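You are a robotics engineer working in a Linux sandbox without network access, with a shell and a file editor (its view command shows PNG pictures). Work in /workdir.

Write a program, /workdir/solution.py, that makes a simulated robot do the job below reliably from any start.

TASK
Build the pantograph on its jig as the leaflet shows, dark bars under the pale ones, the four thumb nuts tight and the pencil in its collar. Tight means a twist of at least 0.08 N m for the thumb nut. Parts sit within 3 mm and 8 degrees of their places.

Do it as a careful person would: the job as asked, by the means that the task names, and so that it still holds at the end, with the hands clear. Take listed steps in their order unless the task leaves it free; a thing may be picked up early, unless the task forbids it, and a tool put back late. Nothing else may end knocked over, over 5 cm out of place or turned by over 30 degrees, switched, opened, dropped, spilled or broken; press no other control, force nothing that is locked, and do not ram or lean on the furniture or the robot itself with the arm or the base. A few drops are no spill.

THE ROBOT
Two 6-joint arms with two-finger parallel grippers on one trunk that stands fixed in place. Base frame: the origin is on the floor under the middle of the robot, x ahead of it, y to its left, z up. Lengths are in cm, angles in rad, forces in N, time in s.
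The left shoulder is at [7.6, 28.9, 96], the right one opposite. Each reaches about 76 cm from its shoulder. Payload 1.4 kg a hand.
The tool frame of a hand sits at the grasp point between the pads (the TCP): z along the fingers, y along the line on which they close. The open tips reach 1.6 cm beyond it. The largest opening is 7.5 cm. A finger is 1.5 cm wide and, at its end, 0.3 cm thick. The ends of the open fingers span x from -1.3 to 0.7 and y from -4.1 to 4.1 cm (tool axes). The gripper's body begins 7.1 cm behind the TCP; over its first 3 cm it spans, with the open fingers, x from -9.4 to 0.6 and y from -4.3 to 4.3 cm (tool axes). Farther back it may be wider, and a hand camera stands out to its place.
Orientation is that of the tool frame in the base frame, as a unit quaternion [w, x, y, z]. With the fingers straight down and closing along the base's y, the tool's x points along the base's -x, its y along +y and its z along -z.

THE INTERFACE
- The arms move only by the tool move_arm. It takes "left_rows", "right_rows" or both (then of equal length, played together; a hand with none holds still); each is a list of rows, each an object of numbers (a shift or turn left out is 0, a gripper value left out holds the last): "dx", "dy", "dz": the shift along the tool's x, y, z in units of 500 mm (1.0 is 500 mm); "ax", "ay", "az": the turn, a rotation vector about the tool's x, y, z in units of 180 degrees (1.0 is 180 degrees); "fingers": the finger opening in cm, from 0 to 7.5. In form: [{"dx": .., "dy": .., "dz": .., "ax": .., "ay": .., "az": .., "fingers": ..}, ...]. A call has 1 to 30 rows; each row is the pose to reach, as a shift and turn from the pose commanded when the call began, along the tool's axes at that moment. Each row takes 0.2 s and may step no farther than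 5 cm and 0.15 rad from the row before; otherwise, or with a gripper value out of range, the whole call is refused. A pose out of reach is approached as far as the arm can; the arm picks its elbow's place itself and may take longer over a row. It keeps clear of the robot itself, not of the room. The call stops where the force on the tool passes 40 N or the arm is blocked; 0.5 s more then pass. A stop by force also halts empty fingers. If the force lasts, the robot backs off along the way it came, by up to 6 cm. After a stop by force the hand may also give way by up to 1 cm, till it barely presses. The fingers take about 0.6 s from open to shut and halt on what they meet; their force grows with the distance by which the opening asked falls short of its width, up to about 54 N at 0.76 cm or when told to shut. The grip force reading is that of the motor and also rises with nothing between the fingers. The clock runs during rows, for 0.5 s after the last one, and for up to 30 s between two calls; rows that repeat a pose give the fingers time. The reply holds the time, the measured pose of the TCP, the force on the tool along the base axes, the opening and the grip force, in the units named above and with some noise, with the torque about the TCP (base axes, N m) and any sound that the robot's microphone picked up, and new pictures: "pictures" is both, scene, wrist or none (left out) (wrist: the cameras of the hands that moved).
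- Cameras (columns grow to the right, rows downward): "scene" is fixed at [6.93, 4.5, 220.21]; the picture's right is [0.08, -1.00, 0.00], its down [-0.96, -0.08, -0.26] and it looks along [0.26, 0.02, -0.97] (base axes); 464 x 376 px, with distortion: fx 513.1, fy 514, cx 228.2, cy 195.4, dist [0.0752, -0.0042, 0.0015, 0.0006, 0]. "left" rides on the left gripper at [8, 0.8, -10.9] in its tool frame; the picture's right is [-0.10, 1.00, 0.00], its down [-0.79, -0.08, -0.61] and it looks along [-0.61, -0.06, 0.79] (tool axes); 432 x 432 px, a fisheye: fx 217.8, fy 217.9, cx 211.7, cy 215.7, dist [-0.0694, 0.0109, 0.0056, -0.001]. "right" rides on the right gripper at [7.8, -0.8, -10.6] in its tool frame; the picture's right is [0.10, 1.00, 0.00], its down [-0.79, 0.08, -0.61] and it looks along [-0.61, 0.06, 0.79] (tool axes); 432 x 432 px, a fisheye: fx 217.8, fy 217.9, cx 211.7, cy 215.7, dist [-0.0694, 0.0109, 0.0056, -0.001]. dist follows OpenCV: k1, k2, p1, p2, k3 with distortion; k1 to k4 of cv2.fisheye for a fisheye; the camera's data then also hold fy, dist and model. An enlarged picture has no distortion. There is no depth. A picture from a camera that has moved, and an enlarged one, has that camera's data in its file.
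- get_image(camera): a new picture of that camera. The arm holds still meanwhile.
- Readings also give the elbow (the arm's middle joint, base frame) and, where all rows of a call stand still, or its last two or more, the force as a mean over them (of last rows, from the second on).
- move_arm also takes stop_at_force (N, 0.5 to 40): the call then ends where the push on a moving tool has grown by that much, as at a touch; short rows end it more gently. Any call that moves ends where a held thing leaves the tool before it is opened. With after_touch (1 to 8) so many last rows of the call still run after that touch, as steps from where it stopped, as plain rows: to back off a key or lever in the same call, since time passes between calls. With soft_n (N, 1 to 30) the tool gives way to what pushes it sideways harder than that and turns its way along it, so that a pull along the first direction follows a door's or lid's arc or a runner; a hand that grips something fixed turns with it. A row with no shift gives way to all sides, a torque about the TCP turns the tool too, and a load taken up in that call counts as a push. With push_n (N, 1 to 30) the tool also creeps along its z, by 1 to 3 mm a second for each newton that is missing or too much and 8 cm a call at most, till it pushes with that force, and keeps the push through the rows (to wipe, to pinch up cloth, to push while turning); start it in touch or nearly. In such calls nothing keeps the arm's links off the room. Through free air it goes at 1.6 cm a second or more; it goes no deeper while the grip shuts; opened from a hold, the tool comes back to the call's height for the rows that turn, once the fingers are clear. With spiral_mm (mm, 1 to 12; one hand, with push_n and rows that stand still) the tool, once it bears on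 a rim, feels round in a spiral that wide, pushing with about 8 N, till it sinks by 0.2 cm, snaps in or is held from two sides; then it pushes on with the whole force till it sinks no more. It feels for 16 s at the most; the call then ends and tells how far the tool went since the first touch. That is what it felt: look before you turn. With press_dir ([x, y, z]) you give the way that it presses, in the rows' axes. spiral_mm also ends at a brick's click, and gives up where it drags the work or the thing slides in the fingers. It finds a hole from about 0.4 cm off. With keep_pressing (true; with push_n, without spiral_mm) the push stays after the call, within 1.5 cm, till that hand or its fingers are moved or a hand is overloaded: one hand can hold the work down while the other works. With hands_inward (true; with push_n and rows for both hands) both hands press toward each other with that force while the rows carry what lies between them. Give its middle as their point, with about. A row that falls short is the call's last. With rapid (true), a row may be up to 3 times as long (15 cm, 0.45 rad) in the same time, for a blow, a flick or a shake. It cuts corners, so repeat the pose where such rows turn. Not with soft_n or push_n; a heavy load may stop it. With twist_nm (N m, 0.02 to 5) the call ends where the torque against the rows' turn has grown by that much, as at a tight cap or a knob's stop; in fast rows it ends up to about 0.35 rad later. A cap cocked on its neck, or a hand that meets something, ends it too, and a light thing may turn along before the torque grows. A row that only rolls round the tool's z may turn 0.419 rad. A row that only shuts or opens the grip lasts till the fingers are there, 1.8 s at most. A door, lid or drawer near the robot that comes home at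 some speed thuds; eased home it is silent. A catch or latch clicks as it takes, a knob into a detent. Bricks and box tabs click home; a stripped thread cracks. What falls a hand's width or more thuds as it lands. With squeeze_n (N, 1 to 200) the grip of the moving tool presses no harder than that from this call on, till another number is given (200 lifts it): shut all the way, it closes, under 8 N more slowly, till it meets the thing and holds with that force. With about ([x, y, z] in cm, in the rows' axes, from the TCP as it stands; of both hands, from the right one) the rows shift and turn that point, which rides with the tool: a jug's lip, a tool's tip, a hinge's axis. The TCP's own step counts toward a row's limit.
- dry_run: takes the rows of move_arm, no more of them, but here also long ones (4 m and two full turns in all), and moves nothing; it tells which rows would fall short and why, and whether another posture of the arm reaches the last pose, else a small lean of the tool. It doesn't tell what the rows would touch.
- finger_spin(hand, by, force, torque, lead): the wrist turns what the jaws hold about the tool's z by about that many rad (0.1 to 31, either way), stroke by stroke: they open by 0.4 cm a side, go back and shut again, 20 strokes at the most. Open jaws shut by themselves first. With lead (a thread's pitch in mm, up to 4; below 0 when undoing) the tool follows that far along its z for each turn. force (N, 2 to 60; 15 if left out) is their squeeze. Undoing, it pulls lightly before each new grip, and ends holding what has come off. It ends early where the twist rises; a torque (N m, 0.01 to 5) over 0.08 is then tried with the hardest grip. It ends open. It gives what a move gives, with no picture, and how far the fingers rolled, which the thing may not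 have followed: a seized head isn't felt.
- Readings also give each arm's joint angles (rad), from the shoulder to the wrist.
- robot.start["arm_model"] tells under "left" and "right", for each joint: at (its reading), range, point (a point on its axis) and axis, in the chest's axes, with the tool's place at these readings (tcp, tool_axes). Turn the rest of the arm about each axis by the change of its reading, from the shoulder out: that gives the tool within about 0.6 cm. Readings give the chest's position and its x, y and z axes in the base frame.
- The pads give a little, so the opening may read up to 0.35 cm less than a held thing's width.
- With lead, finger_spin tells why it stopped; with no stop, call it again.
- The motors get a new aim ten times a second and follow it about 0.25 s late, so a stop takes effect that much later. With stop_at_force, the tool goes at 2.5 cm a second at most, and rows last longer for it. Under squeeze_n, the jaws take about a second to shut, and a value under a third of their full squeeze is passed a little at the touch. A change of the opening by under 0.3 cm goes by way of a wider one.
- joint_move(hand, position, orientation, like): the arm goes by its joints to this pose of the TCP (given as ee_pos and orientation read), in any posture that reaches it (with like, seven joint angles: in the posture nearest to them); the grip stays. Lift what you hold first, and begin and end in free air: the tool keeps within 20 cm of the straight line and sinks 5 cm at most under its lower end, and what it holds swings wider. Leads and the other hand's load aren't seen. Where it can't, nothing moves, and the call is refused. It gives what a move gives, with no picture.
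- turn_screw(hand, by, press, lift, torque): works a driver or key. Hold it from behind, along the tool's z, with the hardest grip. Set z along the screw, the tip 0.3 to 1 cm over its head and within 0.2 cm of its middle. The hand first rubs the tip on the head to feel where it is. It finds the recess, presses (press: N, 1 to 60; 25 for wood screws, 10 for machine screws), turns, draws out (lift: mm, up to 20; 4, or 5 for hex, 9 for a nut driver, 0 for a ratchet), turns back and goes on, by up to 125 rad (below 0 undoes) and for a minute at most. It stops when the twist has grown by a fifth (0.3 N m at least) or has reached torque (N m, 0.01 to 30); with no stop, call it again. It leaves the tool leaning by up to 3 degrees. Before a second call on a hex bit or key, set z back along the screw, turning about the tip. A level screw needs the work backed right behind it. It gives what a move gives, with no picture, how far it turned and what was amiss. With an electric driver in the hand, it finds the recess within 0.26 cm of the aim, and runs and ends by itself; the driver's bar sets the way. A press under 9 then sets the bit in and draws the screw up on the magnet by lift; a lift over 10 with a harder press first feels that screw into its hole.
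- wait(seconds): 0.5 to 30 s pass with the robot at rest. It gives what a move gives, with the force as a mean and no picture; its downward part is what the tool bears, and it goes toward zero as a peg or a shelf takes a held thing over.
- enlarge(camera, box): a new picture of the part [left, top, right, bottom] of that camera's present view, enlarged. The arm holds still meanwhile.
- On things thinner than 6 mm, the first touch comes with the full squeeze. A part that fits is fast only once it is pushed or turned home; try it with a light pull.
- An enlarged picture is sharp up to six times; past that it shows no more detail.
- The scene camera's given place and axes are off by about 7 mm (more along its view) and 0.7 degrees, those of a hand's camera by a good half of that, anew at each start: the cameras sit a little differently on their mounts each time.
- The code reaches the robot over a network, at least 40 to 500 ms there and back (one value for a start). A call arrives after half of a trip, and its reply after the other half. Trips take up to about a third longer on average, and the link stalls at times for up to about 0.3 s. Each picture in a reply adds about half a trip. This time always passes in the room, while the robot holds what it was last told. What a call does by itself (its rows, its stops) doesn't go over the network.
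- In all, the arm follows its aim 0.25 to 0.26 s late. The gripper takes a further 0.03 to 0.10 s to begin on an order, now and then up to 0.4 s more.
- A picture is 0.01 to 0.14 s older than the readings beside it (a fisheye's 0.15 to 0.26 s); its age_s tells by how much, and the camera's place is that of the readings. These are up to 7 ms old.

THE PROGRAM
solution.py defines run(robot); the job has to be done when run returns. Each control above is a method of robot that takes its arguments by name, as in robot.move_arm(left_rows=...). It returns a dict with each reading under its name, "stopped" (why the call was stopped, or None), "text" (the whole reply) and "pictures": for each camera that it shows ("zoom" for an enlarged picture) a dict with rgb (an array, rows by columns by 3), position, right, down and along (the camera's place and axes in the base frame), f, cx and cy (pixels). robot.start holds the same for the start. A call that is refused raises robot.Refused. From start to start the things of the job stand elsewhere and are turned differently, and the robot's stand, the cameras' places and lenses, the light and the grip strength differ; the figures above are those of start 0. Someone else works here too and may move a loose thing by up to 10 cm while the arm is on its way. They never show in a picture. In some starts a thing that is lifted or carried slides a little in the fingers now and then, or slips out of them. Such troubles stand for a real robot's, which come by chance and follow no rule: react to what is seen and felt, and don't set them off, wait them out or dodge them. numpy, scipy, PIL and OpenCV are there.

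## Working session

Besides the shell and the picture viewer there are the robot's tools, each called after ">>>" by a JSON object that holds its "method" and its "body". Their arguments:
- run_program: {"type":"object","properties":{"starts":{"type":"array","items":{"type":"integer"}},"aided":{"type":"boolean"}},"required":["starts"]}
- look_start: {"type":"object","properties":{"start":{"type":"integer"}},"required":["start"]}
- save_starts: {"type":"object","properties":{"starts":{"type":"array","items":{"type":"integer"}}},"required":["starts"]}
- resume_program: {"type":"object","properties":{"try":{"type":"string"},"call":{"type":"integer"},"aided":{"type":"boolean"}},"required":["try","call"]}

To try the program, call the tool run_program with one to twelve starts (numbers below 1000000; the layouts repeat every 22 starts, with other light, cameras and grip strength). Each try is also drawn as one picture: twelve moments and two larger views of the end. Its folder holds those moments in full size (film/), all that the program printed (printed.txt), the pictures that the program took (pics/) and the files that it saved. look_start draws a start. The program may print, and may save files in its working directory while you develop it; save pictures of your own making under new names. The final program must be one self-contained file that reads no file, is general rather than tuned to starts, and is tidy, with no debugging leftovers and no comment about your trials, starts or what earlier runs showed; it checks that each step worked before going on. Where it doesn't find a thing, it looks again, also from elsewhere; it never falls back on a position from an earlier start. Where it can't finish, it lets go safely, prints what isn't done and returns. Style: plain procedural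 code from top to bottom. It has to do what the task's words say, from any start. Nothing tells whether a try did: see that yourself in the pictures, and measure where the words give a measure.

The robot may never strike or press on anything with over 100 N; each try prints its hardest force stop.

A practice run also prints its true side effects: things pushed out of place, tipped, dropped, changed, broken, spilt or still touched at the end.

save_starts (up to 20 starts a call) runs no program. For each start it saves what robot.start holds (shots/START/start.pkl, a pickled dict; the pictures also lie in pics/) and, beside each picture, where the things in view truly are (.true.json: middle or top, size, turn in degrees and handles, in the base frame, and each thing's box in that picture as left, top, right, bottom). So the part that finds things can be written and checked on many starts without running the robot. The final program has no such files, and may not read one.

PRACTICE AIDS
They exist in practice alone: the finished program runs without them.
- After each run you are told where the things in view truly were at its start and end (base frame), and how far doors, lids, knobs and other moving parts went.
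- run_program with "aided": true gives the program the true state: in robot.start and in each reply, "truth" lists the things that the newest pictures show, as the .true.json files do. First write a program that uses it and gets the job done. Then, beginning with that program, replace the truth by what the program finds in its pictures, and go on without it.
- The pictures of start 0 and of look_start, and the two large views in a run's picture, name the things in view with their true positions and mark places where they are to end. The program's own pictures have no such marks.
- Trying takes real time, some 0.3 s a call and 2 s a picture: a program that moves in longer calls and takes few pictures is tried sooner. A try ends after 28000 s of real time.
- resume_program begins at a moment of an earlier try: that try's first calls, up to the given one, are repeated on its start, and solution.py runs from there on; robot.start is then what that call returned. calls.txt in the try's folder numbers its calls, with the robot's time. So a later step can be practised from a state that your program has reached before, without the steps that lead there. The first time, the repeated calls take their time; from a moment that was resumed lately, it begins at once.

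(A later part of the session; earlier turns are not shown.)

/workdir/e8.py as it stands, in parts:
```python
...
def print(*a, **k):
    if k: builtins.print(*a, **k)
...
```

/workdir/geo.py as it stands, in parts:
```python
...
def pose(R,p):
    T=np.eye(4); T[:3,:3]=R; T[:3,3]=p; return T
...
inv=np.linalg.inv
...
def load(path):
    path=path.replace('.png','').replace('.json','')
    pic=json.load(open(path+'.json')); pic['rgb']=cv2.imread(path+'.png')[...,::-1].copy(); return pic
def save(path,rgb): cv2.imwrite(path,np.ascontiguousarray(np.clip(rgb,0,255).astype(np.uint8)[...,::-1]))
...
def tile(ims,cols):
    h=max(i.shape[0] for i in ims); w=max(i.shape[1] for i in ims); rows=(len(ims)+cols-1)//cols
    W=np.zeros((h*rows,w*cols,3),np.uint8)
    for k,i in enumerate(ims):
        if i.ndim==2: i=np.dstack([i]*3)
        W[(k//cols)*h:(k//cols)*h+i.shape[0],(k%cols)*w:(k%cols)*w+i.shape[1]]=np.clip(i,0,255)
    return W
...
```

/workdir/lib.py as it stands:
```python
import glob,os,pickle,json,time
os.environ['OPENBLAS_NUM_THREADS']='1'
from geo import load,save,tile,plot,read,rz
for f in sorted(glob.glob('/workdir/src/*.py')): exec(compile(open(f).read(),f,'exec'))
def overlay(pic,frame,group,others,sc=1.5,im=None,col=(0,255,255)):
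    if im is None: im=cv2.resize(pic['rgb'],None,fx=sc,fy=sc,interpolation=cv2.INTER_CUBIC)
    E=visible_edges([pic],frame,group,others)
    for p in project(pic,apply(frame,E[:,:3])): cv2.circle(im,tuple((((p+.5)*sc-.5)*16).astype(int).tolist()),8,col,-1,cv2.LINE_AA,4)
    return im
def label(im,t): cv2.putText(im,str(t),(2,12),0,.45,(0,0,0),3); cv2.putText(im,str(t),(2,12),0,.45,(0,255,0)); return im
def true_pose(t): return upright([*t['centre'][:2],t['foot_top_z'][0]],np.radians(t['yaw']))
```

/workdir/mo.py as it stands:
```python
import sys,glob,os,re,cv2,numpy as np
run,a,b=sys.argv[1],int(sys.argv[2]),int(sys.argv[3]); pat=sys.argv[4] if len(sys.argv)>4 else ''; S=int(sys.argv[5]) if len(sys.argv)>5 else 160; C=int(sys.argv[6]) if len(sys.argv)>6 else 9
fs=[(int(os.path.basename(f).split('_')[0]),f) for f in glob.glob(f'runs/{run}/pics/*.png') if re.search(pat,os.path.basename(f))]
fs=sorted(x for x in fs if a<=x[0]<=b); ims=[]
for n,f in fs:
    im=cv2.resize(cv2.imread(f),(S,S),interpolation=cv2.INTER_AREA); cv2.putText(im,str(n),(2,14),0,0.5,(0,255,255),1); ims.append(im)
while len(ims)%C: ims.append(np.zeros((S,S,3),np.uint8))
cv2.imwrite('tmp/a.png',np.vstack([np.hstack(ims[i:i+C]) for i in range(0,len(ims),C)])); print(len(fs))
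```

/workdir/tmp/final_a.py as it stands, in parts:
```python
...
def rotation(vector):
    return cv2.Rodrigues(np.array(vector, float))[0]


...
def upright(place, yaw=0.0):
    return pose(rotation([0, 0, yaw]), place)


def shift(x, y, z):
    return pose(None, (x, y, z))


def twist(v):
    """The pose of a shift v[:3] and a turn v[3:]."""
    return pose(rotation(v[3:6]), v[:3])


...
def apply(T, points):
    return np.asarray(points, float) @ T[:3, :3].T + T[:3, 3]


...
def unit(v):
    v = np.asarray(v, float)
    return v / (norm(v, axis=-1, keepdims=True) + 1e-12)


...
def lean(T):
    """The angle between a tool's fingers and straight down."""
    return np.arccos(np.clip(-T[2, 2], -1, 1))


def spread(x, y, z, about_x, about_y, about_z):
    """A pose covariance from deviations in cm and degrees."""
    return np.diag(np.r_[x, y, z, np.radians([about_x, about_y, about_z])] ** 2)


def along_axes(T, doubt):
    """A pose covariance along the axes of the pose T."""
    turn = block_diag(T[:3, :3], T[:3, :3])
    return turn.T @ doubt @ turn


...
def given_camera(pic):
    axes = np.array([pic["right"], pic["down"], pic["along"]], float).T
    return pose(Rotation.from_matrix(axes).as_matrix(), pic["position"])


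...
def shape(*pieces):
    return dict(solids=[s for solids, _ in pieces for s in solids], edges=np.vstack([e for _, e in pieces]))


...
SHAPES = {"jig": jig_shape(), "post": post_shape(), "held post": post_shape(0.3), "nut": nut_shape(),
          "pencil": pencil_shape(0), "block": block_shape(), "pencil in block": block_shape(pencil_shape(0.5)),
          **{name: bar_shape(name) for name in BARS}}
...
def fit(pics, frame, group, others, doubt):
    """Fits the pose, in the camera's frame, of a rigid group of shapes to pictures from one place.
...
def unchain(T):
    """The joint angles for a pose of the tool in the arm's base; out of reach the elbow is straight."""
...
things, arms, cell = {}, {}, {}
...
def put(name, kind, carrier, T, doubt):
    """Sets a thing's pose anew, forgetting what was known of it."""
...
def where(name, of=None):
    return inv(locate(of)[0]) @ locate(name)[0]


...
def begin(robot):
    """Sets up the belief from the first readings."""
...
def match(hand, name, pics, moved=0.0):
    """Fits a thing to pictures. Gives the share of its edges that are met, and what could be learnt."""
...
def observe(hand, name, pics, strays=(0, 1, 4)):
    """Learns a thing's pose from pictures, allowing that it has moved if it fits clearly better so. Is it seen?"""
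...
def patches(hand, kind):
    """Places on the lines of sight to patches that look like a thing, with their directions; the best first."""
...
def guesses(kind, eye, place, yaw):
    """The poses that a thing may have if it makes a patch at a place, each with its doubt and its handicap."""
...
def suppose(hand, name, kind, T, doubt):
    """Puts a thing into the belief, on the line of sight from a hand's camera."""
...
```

```bash
cd /workdir; cat > t55.py <<'E'
# offline: aslant nut in 025_start236
from lib import *
import lib,sys
run='runs/025_start236/pics/'
class R: start=pickle.load(open('shots/236/start.pkl','rb'))
begin(R); hand='right'; mount0=things['right camera']['pose'].copy()
put('jig','jig',None,upright((55.7,-8,74),-np.pi/2),spread(1.5,1.5,.01,.05,.05,2))
cur={}
lib.picture=lambda h,box=None: cur['zoom' if box else 'fish']
def goto(f=None,z=None):
    if f: cur['fish']=load(run+f'{f}_right')
    if z: cur['zoom']=load(run+f'{z}_zoom')
    q=unchain(inv(arms[hand]['base'])@given_camera(cur['fish'])@inv(mount0)); arms[hand]['joints']=q
    sl=np.arange(6,12)+arms[hand]['at'].start; arms[hand]['errors'][6:12]=0; cell['doubt'][sl]=0; cell['doubt'][:,sl]=0; cell['doubt'][sl,sl]=np.radians(.25)**2
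for f in (1084,1090,1093,1106,1112):
    goto(f); print(f,observe(hand,'jig',[cur['fish']]),where('jig')[:3,3].round(1))
ims=[]
for f in (1090,1093,1112,1115,1128,1131,1143,1146,1158,1172,1175):
    goto(f,f+1); arms[hand]['opening']=3.7; observe(hand,'jig',[cur['fish']])
    P=patches(hand,'nut'); P=sorted(P,key=lambda p:norm(p[0][:2]-[46.7,-31]))
    if not P: print(f,'no patch'); continue
    place,yaw=P[0]; res=[]
    for T,d,h in guesses('nut',where(hand+' camera')[:3,3],place,yaw):
        suppose(hand,'n','nut',T,d); m,l=match(hand,'n',[cur['zoom']]); F=where('n')@twist(l[2]); res.append((m,F,inv(where(hand+' camera'))@F)); del things['n']
    res.sort(key=lambda r:-r[0])
    print(f,place.round(1),[(round(m,2),int(np.degrees(np.arccos(F[2,2]))),int(np.degrees(np.arctan2(F[1,2],F[0,2])))) for m,F,_ in res[:6]].__repr__().replace('np.float64',''))
    im=overlay(cur['zoom'],res[0][2],[(SHAPES['nut'],pose())],[],sc=1.5); c=np.array(im.shape[:2])//2
    ims.append(label(cv2.resize(im[c[0]-190:c[0]+230,c[1]-210:c[1]+210],(380,380)),f))
while len(ims)%4: ims.append(ims[0]*0)
cv2.imwrite('tmp/a.png',np.vstack([np.hstack(ims[i:i+4]) for i in range(0,len(ims),4)])[...,::-1])
E
sed -n 40,60p geo.py; python3 t55.py
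```

```text
    path=path.replace('.png','').replace('.json','')
    pic=json.load(open(path+'.json')); pic['rgb']=cv2.imread(path+'.png')[...,::-1].copy(); return pic
def save(path,rgb): cv2.imwrite(path,np.ascontiguousarray(np.clip(rgb,0,255).astype(np.uint8)[...,::-1]))
def rectify(pic,Tco,xs,ys,z):
    X,Y=np.meshgrid(xs,ys); uv=project(pic,apply(Tco,np.stack([X,Y,np.full_like(X,z)],-1))).astype(np.float32)
    return cv2.remap(pic['rgb'],uv[...,0],uv[...,1],cv2.INTER_CUBIC)
def tile(ims,cols):
    h=max(i.shape[0] for i in ims); w=max(i.shape[1] for i in ims); rows=(len(ims)+cols-1)//cols
    W=np.zeros((h*rows,w*cols,3),np.uint8)
    for k,i in enumerate(ims):
        if i.ndim==2: i=np.dstack([i]*3)
        W[(k//cols)*h:(k//cols)*h+i.shape[0],(k%cols)*w:(k%cols)*w+i.shape[1]]=np.clip(i,0,255)
    return W
J6=[0,1,3,4,5,6]
def read(r,h):
    q=list(r[h+'_orientation']); return pose(Rot.from_quat(q[1:]+q[:1]).as_matrix(),r[h+'_ee_pos'])
def arm_of(start,h):
    m=start['arm_model'][h]; ax=np.array(m['axis'])[J6]; ax/=np.linalg.norm(ax,axis=1,keepdims=True)
    return dict(at=np.array(m['at'])[J6],axis=ax,point=np.array(m['point'])[J6]+[0,0,96],rng=np.array(m['range'])[J6],
      T0=pose(Rot.from_matrix(np.array(m['tool_axes']).T).as_matrix(),np.array(m['tcp'])+[0,0,96]))
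def fk(a,q,jac=False):
1084 True [56.5 -8.3 74. ]
1090 True [56.5 -8.2 74. ]
1093 True [56.5 -8.2 74. ]
1106 True [56.5 -8.2 74. ]
1112 True [56.5 -8.2 74. ]
1090 [ 47.2 -27.8  75. ] [((0.64), 57, 137), ((0.62), 57, 116), ((0.61), 0, 124), ((0.61), 56, -102), ((0.59), 56, -161), ((0.58), 89, -170)]
1093 [ 47.2 -27.8  75. ] [((0.61), 57, 137), ((0.59), 56, 120), ((0.56), 56, -100), ((0.53), 57, -165), ((0.51), 90, 170), ((0.49), 0, 159)]
1112 [ 47.5 -32.8  75. ] [((0.61), 90, -51), ((0.56), 56, -83), ((0.55), 57, 123), ((0.54), 57, 170), ((0.51), 57, 108), ((0.51), 56, -148)]
1115 [ 47.5 -32.5  75. ] [((0.56), 89, -74), ((0.54), 56, 146), ((0.48), 57, 154), ((0.47), 56, 106), ((0.46), 57, 88), ((0.41), 90, -51)]
1128 [ 47.8 -32.8  75. ] [((0.6), 90, -49), ((0.56), 57, 121), ((0.55), 56, -82), ((0.54), 57, 116), ((0.51), 0, 150), ((0.51), 57, -175)]
1131 [ 47.8 -32.8  75. ] [((0.53), 89, -71), ((0.49), 56, 148), ((0.49), 57, 95), ((0.48), 57, 158), ((0.48), 90, 111), ((0.46), 90, -59)]
1143 [ 47.8 -32.8  75. ] [((0.59), 90, -46), ((0.55), 57, 114), ((0.54), 56, -83), ((0.53), 0, 45), ((0.52), 57, 125), ((0.51), 56, 175)]
1146 [ 47.8 -32.8  75. ] [((0.53), 57, 97), ((0.51), 56, 132), ((0.5), 0, 156), ((0.49), 56, -76), ((0.47), 56, 166), ((0.47), 89, -110)]
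1158 [ 47.8 -32.8  75. ] [((0.55), 57, 137), ((0.53), 56, -86), ((0.51), 0, 157), ((0.48), 57, -167), ((0.47), 57, 155), ((0.45), 56, 114)]
1172 [ 47.8 -32.8  75. ] [((0.57), 90, -48), ((0.55), 56, 117), ((0.54), 56, -82), ((0.53), 0, 149), ((0.53), 57, 134), ((0.52), 57, -145)]
1175 [ 47.8 -32.8  75. ] [((0.55), 90, -41), ((0.5), 56, -84), ((0.47), 89, -152), ((0.45), 57, 135), ((0.45), 57, 167), ((0.43), 57, -170)]
```

View /workdir/tmp/a.png

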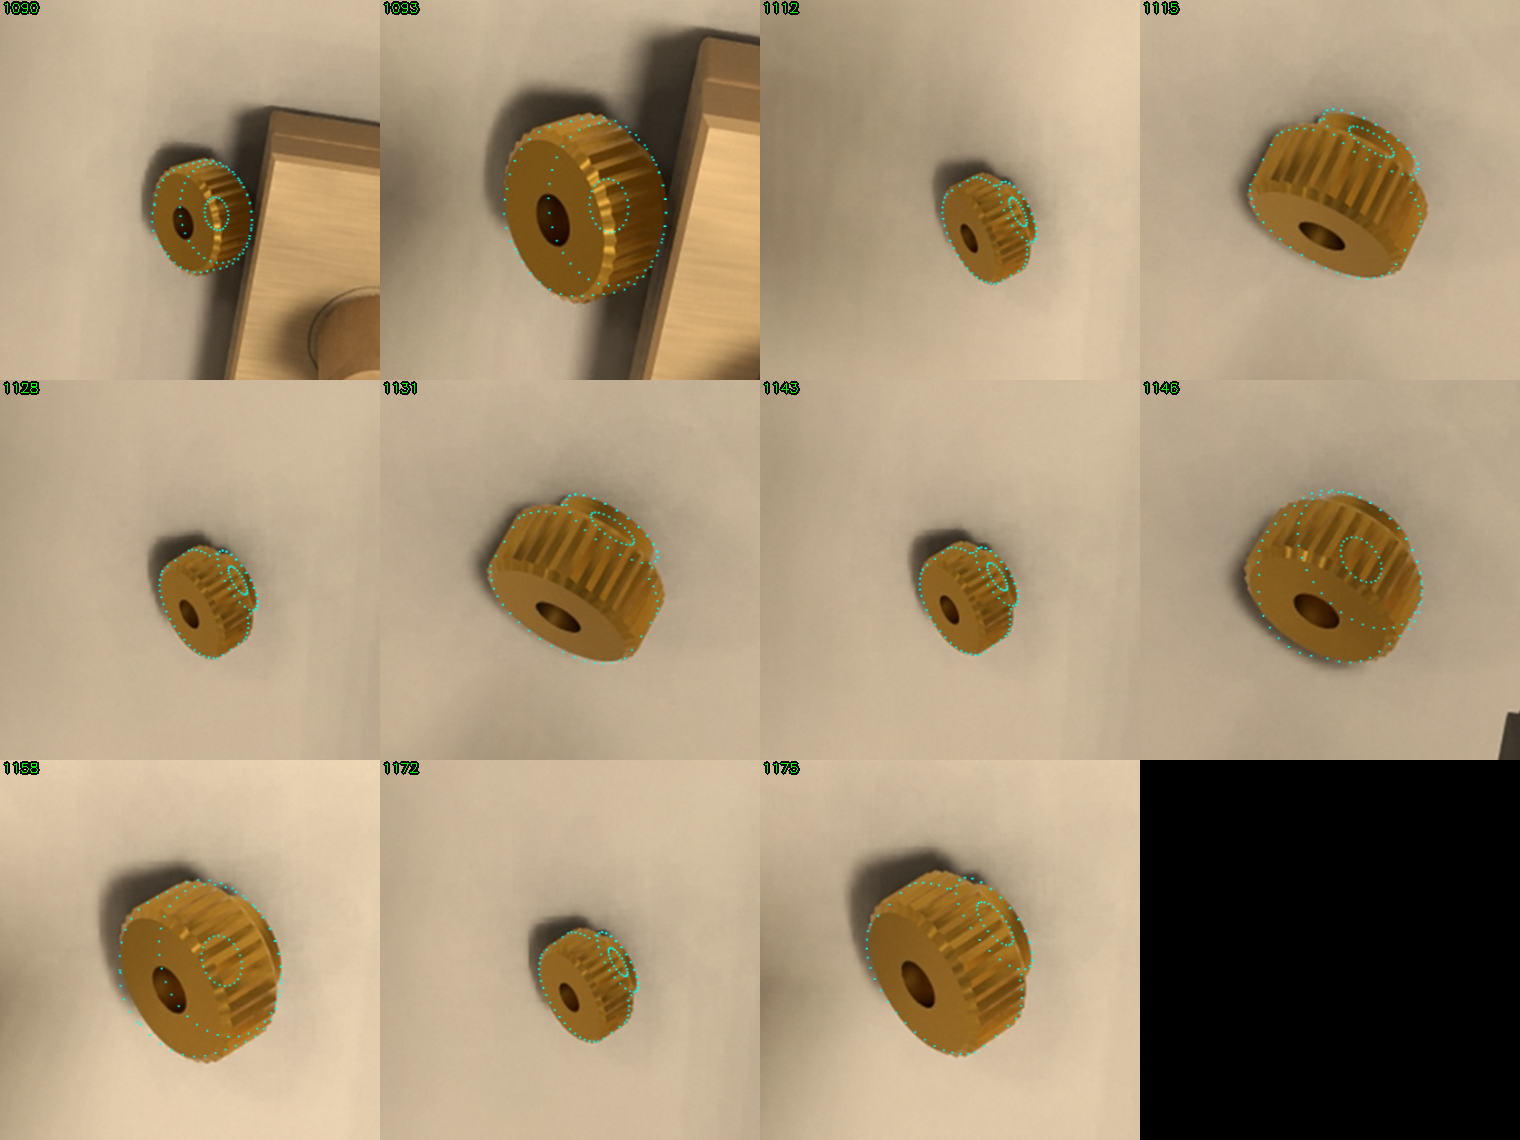

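```bash
cd /workdir; cmp solution.py tmp/final_a.py && echo same; cat ov.py
```

```text
same
# python3 ov.py run cols scale n1 n2 ... (n or n:name ; prefix r = raw)
from lib import *
import sys
def load_log(run):
    L=pickle.load(open(f'/workdir/runs/{run}/log.pkl','rb')); P={}
    for l in L:
        if l['k']=='call': P.update(l['pics'])
    return L,P
def dec(p): return dict(p,rgb=cv2.imdecode(p['rgb'],1))
def shp(kind,op): return hand_shape(round(op,2)) if kind=='hand' else SHAPES[kind]
def parts(l): return [(shp(*l['scene'][l['name']][:2]),pose())],[(shp(k,o),T) for n,(k,o,T) in l['scene'].items() if n!=l['name']]
def gam(im): return np.clip(255*(im/255.)**.7,0,255).astype(np.uint8)
if __name__=='__main__':
    cols=int(sys.argv[2]); sc=float(sys.argv[3]); ims=[]; L,P=load_log(sys.argv[1])
    for a in sys.argv[4:]:
        if 'start' in a: L,P=load_log(a); continue
        raw=a[0]=='r'; n,_,nm=a.lstrip('r').partition(':'); n=int(n)
        ls=[l for l in L if l['k']=='obs' and l['n']==n and nm in l['name']]
        if raw or not ls:
            for k in P:
                if k.split('_')[0]==str(n): ims.append(label(cv2.resize(gam(dec(P[k])['rgb']),None,fx=sc,fy=sc,interpolation=cv2.INTER_CUBIC if sc>1 else cv2.INTER_AREA),k))
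            continue
        l=ls[-1]; p=dec(P[l['pics'][-1]]); g,o=parts(l); p['rgb']=gam(p['rgb'])
        ims.append(label(overlay(p,l['found'],g,o,sc),f"{n} {l['name']} {l['met']:.2f}"))
    save('/workdir/tmp/a.png',tile(ims,cols))
```

```bash
cd /workdir; sed -e '/^ims=\[\]/,$d' t55.py > t56.py; cat >> t56.py <<'E'
ims=[]
for f in (1090,1093,1112,1115,1131,1146,1158,1175):
    goto(f,f+1); arms[hand]['opening']=3.7; observe(hand,'jig',[cur['fish']])
    P=patches(hand,'nut'); P=sorted(P,key=lambda p:norm(p[0][:2]-[46.7,-31]))
    place,yaw=P[0]; res=[]
    for tilt in (45,55,65,75):
      for yaw in range(-140,-60,15):
        T=upright([*place[:2],74],np.radians(yaw))@twist([-0.8,0,0.587,0,np.radians(tilt),0])
        suppose(hand,'n','nut',T,along_axes(T,spread(50,50,.3,5,5,10))); m,l=match(hand,'n',[cur['zoom']]); F=where('n')@twist(l[2]); res.append((m,F,inv(where(hand+' camera'))@F)); del things['n']
    res.sort(key=lambda r:-r[0])
    print(f,place.round(1),[(round(m,2),int(np.degrees(np.arccos(F[2,2]))),int(np.degrees(np.arctan2(F[1,2],F[0,2]))),round(F[2,3],2)) for m,F,_ in res[:4]].__repr__().replace('np.float64',''))
    im=overlay(cur['zoom'],res[0][2],[(SHAPES['nut'],pose())],[],sc=1.5); c=np.array(im.shape[:2])//2
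    ims.append(label(cv2.resize(im[c[0]-190:c[0]+230,c[1]-210:c[1]+210],(380,380)),f))
save('tmp/a.png',tile(ims,4))
E
python3 t56.py
```

```text
1084 True [56.5 -8.3 74. ]
1090 True [56.5 -8.2 74. ]
1093 True [56.5 -8.2 74. ]
1106 True [56.5 -8.2 74. ]
1112 True [56.5 -8.2 74. ]
1090 [ 47.2 -27.8  75. ] [((0.84), 48, -94, (74.66)), ((0.84), 47, -94, (74.66)), ((0.83), 47, -94, (74.71)), ((0.83), 47, -94, (74.7))]
1093 [ 47.2 -27.8  75. ] [((0.84), 47, -94, (74.51)), ((0.83), 48, -94, (74.53)), ((0.83), 47, -94, (74.48)), ((0.83), 48, -95, (74.5))]
1112 [ 47.5 -32.8  75. ] [((0.86), 48, -80, (74.75)), ((0.86), 47, -80, (74.75)), ((0.85), 47, -80, (74.71)), ((0.85), 47, -80, (74.72))]
1115 [ 47.5 -32.5  75. ] [((0.81), 47, -80, (74.51)), ((0.8), 47, -80, (74.52)), ((0.79), 47, -80, (74.48)), ((0.79), 47, -80, (74.52))]
1131 [ 47.8 -32.8  75. ] [((0.81), 47, -80, (74.45)), ((0.81), 47, -80, (74.44)), ((0.81), 47, -80, (74.46)), ((0.81), 47, -80, (74.44))]
1146 [ 47.8 -32.8  75. ] [((0.85), 47, -80, (74.51)), ((0.85), 47, -80, (74.48)), ((0.84), 47, -80, (74.45)), ((0.84), 47, -80, (74.46))]
1158 [ 47.8 -32.8  75. ] [((0.79), 47, -80, (74.47)), ((0.79), 47, -80, (74.48)), ((0.79), 47, -80, (74.48)), ((0.79), 47, -80, (74.48))]
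1175 [ 47.8 -32.8  75. ] [((0.82), 47, -80, (74.52)), ((0.82), 47, -80, (74.52)), ((0.81), 47, -80, (74.5)), ((0.81), 47, -80, (74.5))]
```

View /workdir/tmp/a.png

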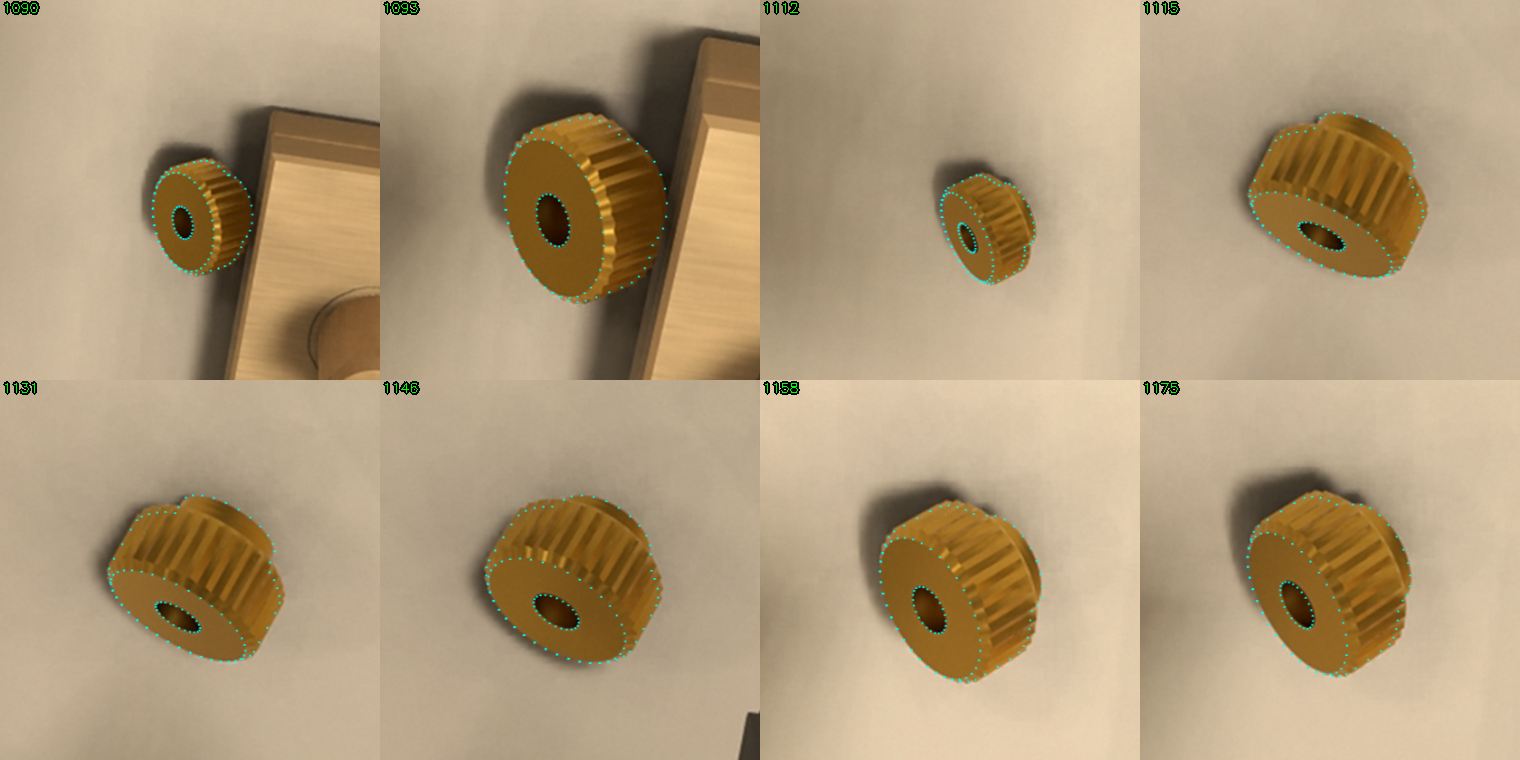

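```bash
cd /workdir; python3 - <<'E'
import pickle,glob,collections
c=collections.Counter()
for f in sorted(glob.glob('runs/0*/log.pkl')):
    if int(f[5:8])<15: continue
    try: L=pickle.load(open(f,'rb'))
    except Exception: continue
    s=set()
    for l in L:
        if l['k']=='call':
            for t in l['r'].get('truth',[]) or []:
                if 'nut' in t['name'] and t['tilt']>15 and (abs(t['foot_top_z'][0]-74)<.3 or abs(t['foot_top_z'][0]-76)<.3): s.add((t['tilt'],tuple(t['foot_top_z'])))
    if s: print(f[5:-8],sorted(s))
E
grep joint_move runs/025_start238/calls.txt | tr '\n' ';'; tail -1 runs/025_start238/calls.txt; ls runs/025_start238/pics | grep png | sort -n | tail -1
```

```text
018_start104 [(180, (76.0, 77.4))]
018_start105 [(180, (76.0, 77.4))]
018_start93 [(89, (74.0, 76.2)), (90, (76.2, 79.1)), (179, (74.0, 75.4)), (179, (76.3, 77.7)), (180, (74.0, 75.4)), (180, (76.0, 77.4))]
022_start142 [(54, (73.8, 76.9)), (58, (73.9, 77.1)), (59, (73.9, 77.2)), (89, (76.0, 78.9)), (93, (73.9, 76.8)), (179, (76.0, 77.4)), (180, (74.0, 75.4)), (180, (76.0, 77.4))]
022_start146 [(57, (74.3, 77.2)), (90, (73.7, 76.4)), (90, (73.8, 76.4)), (180, (76.0, 77.4))]
022_start153 [(58, (74.1, 77.2)), (90, (76.3, 79.2)), (179, (74.0, 75.5)), (180, (74.0, 75.4))]
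022_start172 [(89, (76.3, 79.2))]
023_start163 [(55, (73.7, 76.4)), (55, (73.9, 76.6))]
023_start194 [(57, (73.8, 77.0)), (85, (74.2, 77.4)), (89, (76.0, 78.9))]
1 0.8 s joint_move;3 4.0 s joint_move;335 517.9 s joint_move;719 1351.4 s joint_move;765 1438.4 s joint_move;888 1749.2 s joint_move;1059 2097.1 s joint_move;1076 2128.4 s joint_move;1093 2160.8 s joint_move;1119 2239.9 s joint_move;1144 2291.6 s joint_move;1293 2596.3 s joint_move;1345 2676.2 s move_arm
1419_zoom.png
```

View /workdir/runs/025_start238/film.png

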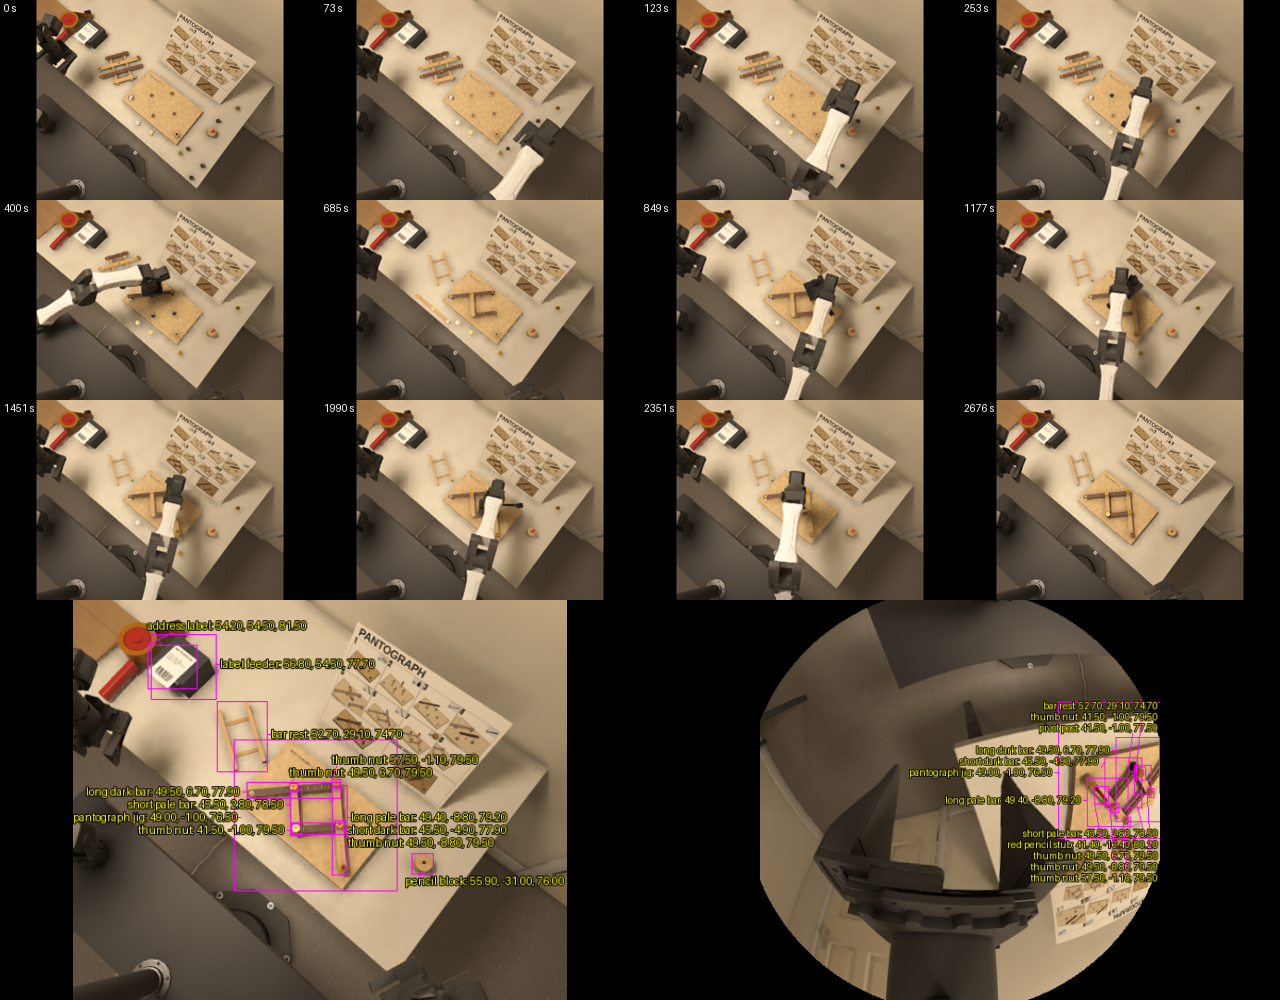

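```bash
cd /workdir; sed -n 1044,1150p runs/025_start238/calls.txt | awk '{printf "%s:%s:%s ", $1, int($2), substr($4,1,1)}'; echo; python3 mo.py 025_start238 1105 1215 '' 170 9; python3 - <<'E'
import glob,json,os,numpy as np
for n in range(1105,1216):
    f=f'runs/025_start238/pics/{n}_right.json'
    if os.path.exists(f): d=json.load(open(f)); print(n,d['position'],np.round(d['along'],2))
E
```

```text
1044:2059:m 1045:2061:m 1046:2062:m 1047:2066:m 1048:2068:m 1049:2070:m 1050:2075:m 1051:2077:m 1052:2079:m 1053:2082:m 1054:2084:m 1055:2086:m 1056:2092:m 1057:2093:m 1058:2096:m 1059:2097:j 1060:2097:g 1061:2104:m 1062:2106:m 1063:2106:g 1064:2107:e 1065:2110:m 1066:2110:g 1067:2111:e 1068:2113:m 1069:2117:m 1070:2118:m 1071:2120:m 1072:2122:m 1073:2123:m 1074:2125:m 1075:2127:m 1076:2128:j 1077:2128:g 1078:2129:e 1079:2142:m 1080:2142:g 1081:2142:e 1082:2143:e 1083:2145:m 1084:2146:e 1085:2148:m 1086:2149:e 1087:2151:m 1088:2153:m 1089:2154:m 1090:2157:m 1091:2159:m 1092:2159:m 1093:2160:j 1094:2167:m 1095:2167:g 1096:2167:e 1097:2168:e 1098:2168:e 1099:2168:e 1100:2180:m 1101:2181:g 1102:2181:e 1103:2181:e 1104:2183:m 1105:2186:m 1106:2193:m 1107:2193:g 1108:2194:e 1109:2194:e 1110:2194:e 1111:2195:e 1112:2230:m 1113:2231:g 1114:2231:e 1115:2231:e 1116:2234:m 1117:2235:m 1118:2238:m 1119:2239:j 1120:2246:m 1121:2246:g 1122:2246:e 1123:2247:e 1124:2247:e 1125:2248:e 1126:2260:m 1127:2260:g 1128:2261:e 1129:2261:e 1130:2264:m 1131:2264:e 1132:2267:m 1133:2267:e 1134:2269:m 1135:2271:m 1136:2273:m 1137:2274:m 1138:2276:m 1139:2278:m 1140:2279:e 1141:2286:m 1142:2287:m 1143:2290:m 1144:2291:j 1145:2296:m 1146:2297:g 1147:2297:e 1148:2299:m 1149:2300:g 1150:2301:e 
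41
1105 [57.83, -18.53, 90.25] [-0.49  0.54 -0.69]
1131 [40.6, -11.12, 95.55] [ 0.69 -0.03 -0.73]
1134 [57.26, -18.84, 94.06] [-0.49  0.54 -0.69]
1137 [57.85, -18.5, 90.21] [-0.49  0.54 -0.69]
1148 [56.46, -19.18, 94.68] [-0.48  0.55 -0.68]
1151 [58.97, -37.85, 83.02] [0.98 0.21 0.01]
1166 [41.65, -10.21, 98.54] [ 0.62  0.46 -0.63]
1172 [57.96, -36.49, 80.78] [ 0.97  0.12 -0.22]
1178 [41.49, -10.11, 99.73] [ 0.65  0.46 -0.61]
1185 [58.02, -38.42, 81.17] [ 0.95  0.26 -0.19]
1193 [41.38, -9.84, 99.32] [ 0.63  0.47 -0.62]
1199 [57.73, -36.9, 81.81] [ 0.96  0.16 -0.22]
```

View /workdir/tmp/a.png

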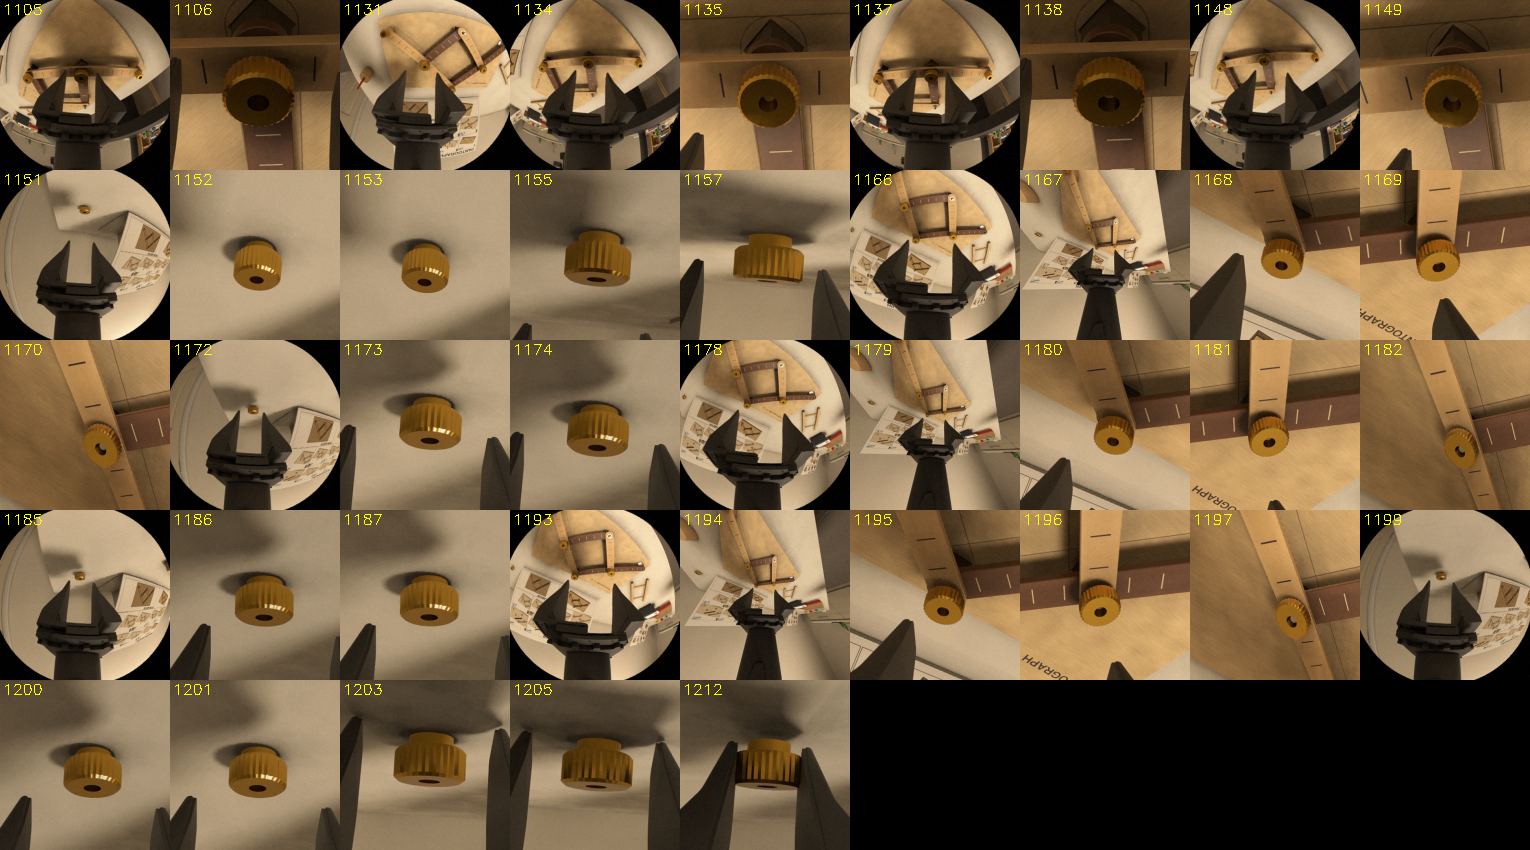

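```bash
cd /workdir; cat > t57.py <<'E'
from lib import *
import lib,sys
np.set_printoptions(suppress=True,precision=2,linewidth=200)
run='runs/025_start238/pics/'
class R: start=pickle.load(open('shots/238/start.pkl','rb'))
begin(R); hand='right'; M=things['right camera']['pose'].copy()
N=upright((75.5,-34.5,74)); ims=[]
for z in (1152,1155,1157,1173,1186,1200,1203,1205):
    pic=load(run+f'{z}_zoom'); C=given_camera(pic); q=unchain(inv(arms[hand]['base'])@C@inv(M))
    rgb=pic['rgb'].astype(float); m=(np.log(rgb[...,0]+10)-np.log(rgb[...,2]+10))>0.95; yy,xx=np.nonzero(m); px=np.array([np.median(xx),np.median(yy)])
    d=unit([(px[0]-pic['cx'])/pic['f'],(px[1]-pic['cy'])/pic['f'],1]); w=np.percentile(xx,99.5)-np.percentile(xx,.5); best=(0,)
    for k in (0.9,1,1.1):
      for tl in (-6,0,6):
        dist=2.2*pic['f']/w/d[2]*k; F=pose(rotation([np.radians(tl),0,0])@C[:3,:3].T,d*dist)@shift(0,0,-.8)
        f,a,met=fit([pic],F,[(SHAPES['nut'],pose())],[],spread(.6,.2,.25,2,2,1))
        if met>best[0]: best=(met,f)
    met,f=best; Ct=inv(f); yaw=np.arctan2(C[1,2],C[0,2])-np.arctan2(Ct[1,2],Ct[0,2]); Ct=N@upright((0,0,0),yaw)@Ct
    Tt,Tr=Ct@inv(M),C@inv(M)
    print(z,'q',q,f'met {met:.2f}','| true cam',Ct[:3,3],'tip',apply(Tt,(.55,0,1.6)),f'tilt {np.degrees(lean(Tt)):.1f}','| read cam',C[:3,3],'tip',apply(Tr,(.55,0,1.6)),f'tilt {np.degrees(lean(Tr)):.1f}')
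for n in range(330,1230):
    f=run+f'{n}_right.json'
    if os.path.exists(f):
        d=json.load(open(f))
        if d['position'][2]>97.5: print(n,d['position'],np.round(d['along'],2))
E
python3 t57.py; sed -n 1078,1120p runs/025_start238/calls.txt | awk '{printf "%s:%s:%s ", $1, $2, substr($4,1,1)}'; python3 mo.py 025_start238 1212 1250 '' 170 9
```

```text
1152 q [-0.12  1.13  0.92  0.18  1.36 -0.17] met 0.83 | true cam [ 59.51 -37.39  83.37] tip [ 73.77 -34.37  82.67] tilt 55.2 | read cam [ 58.97 -37.84  83.02] tip [ 73.19 -34.81  81.71] tilt 52.8
1155 q [-0.11  1.38  0.62  0.22  1.34 -0.16] met 0.69 | true cam [ 61.89 -37.39  78.63] tip [ 76.09 -34.14  77.91] tilt 55.1 | read cam [ 61.53 -37.7   77.79] tip [ 75.71 -34.43  76.7 ] tilt 53.6
1157 q [-0.11  1.42  0.63  0.16  1.37 -0.14] met 0.70 | true cam [ 62.12 -36.96  75.55] tip [ 76.43 -34.12  75.87] tilt 59.2 | read cam [ 61.53 -37.32  75.52] tip [ 75.81 -34.48  74.48] tilt 53.8
1173 q [-0.09  1.46  0.34  0.66  1.46 -0.11] met 0.80 | true cam [ 58.88 -36.32  81.21] tip [ 72.76 -34.6   77.04] tilt 41.3 | read cam [ 57.96 -36.49  80.78] tip [ 71.72 -34.77  76.24] tilt 39.7
1186 q [-0.13  1.44  0.37  0.66  1.31 -0.2 ] met 0.79 | true cam [ 59.06 -38.2   81.43] tip [ 72.67 -34.42  77.76] tilt 43.2 | read cam [ 58.02 -38.41  81.17] tip [ 71.5  -34.65  77.04] tilt 41.3
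1200 q [-0.1   1.43  0.35  0.68  1.41 -0.13] met 0.81 | true cam [ 58.8  -36.71  81.99] tip [ 72.62 -34.37  77.95] tilt 41.7 | read cam [ 57.73 -36.9   81.81] tip [ 71.4  -34.57  77.26] tilt 39.6
1203 q [-0.09  1.52  0.35  0.51  1.45 -0.09] met 0.64 | true cam [ 60.39 -35.94  77.94] tip [ 74.53 -34.25  74.76] tilt 45.3 | read cam [ 59.38 -36.13  77.21] tip [ 73.44 -34.44  73.7 ] tilt 43.9
1205 q [-0.08  1.54  0.34  0.46  1.47 -0.08] met 0.63 | true cam [ 60.55 -35.71  75.53] tip [ 75.06 -34.23  74.94] tilt 55.6 | read cam [ 60.14 -35.82  76.59] tip [ 74.36 -34.38  73.63] tilt 46.2
383 [36.33, -12.55, 102.91] [ 0.66  0.46 -0.59]
514 [36.73, -13.05, 102.6] [ 0.66  0.47 -0.59]
809 [36.52, -12.97, 102.54] [ 0.64  0.48 -0.6 ]
1166 [41.65, -10.21, 98.54] [ 0.62  0.46 -0.63]
1178 [41.49, -10.11, 99.73] [ 0.65  0.46 -0.61]
1193 [41.38, -9.84, 99.32] [ 0.63  0.47 -0.62]
1218 [36.49, -12.94, 102.66] [ 0.66  0.46 -0.59]
1221 [36.3, -12.66, 102.79] [ 0.66  0.46 -0.59]
1078:2129.2:e 1079:2142.2:m 1080:2142.6:g 1081:2142.8:e 1082:2143.1:e 1083:2145.7:m 1084:2146.1:e 1085:2148.6:m 1086:2149.0:e 1087:2151.2:m 1088:2153.0:m 1089:2154.7:m 1090:2157.4:m 1091:2159.0:m 1092:2159.9:m 1093:2160.8:j 1094:2167.3:m 1095:2167.7:g 1096:2167.9:e 1097:2168.3:e 1098:2168.6:e 1099:2168.9:e 1100:2180.9:m 1101:2181.3:g 1102:2181.5:e 1103:2181.8:e 1104:2183.4:m 1105:2186.4:m 1106:2193.3:m 1107:2193.7:g 1108:2194.1:e 1109:2194.5:e 1110:2194.8:e 1111:2195.2:e 1112:2230.5:m 1113:2231.0:g 1114:2231.2:e 1115:2231.5:e 1116:2234.1:m 1117:2235.7:m 1118:2238.8:m 1119:2239.9:j 1120:2246.3:m 21
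```

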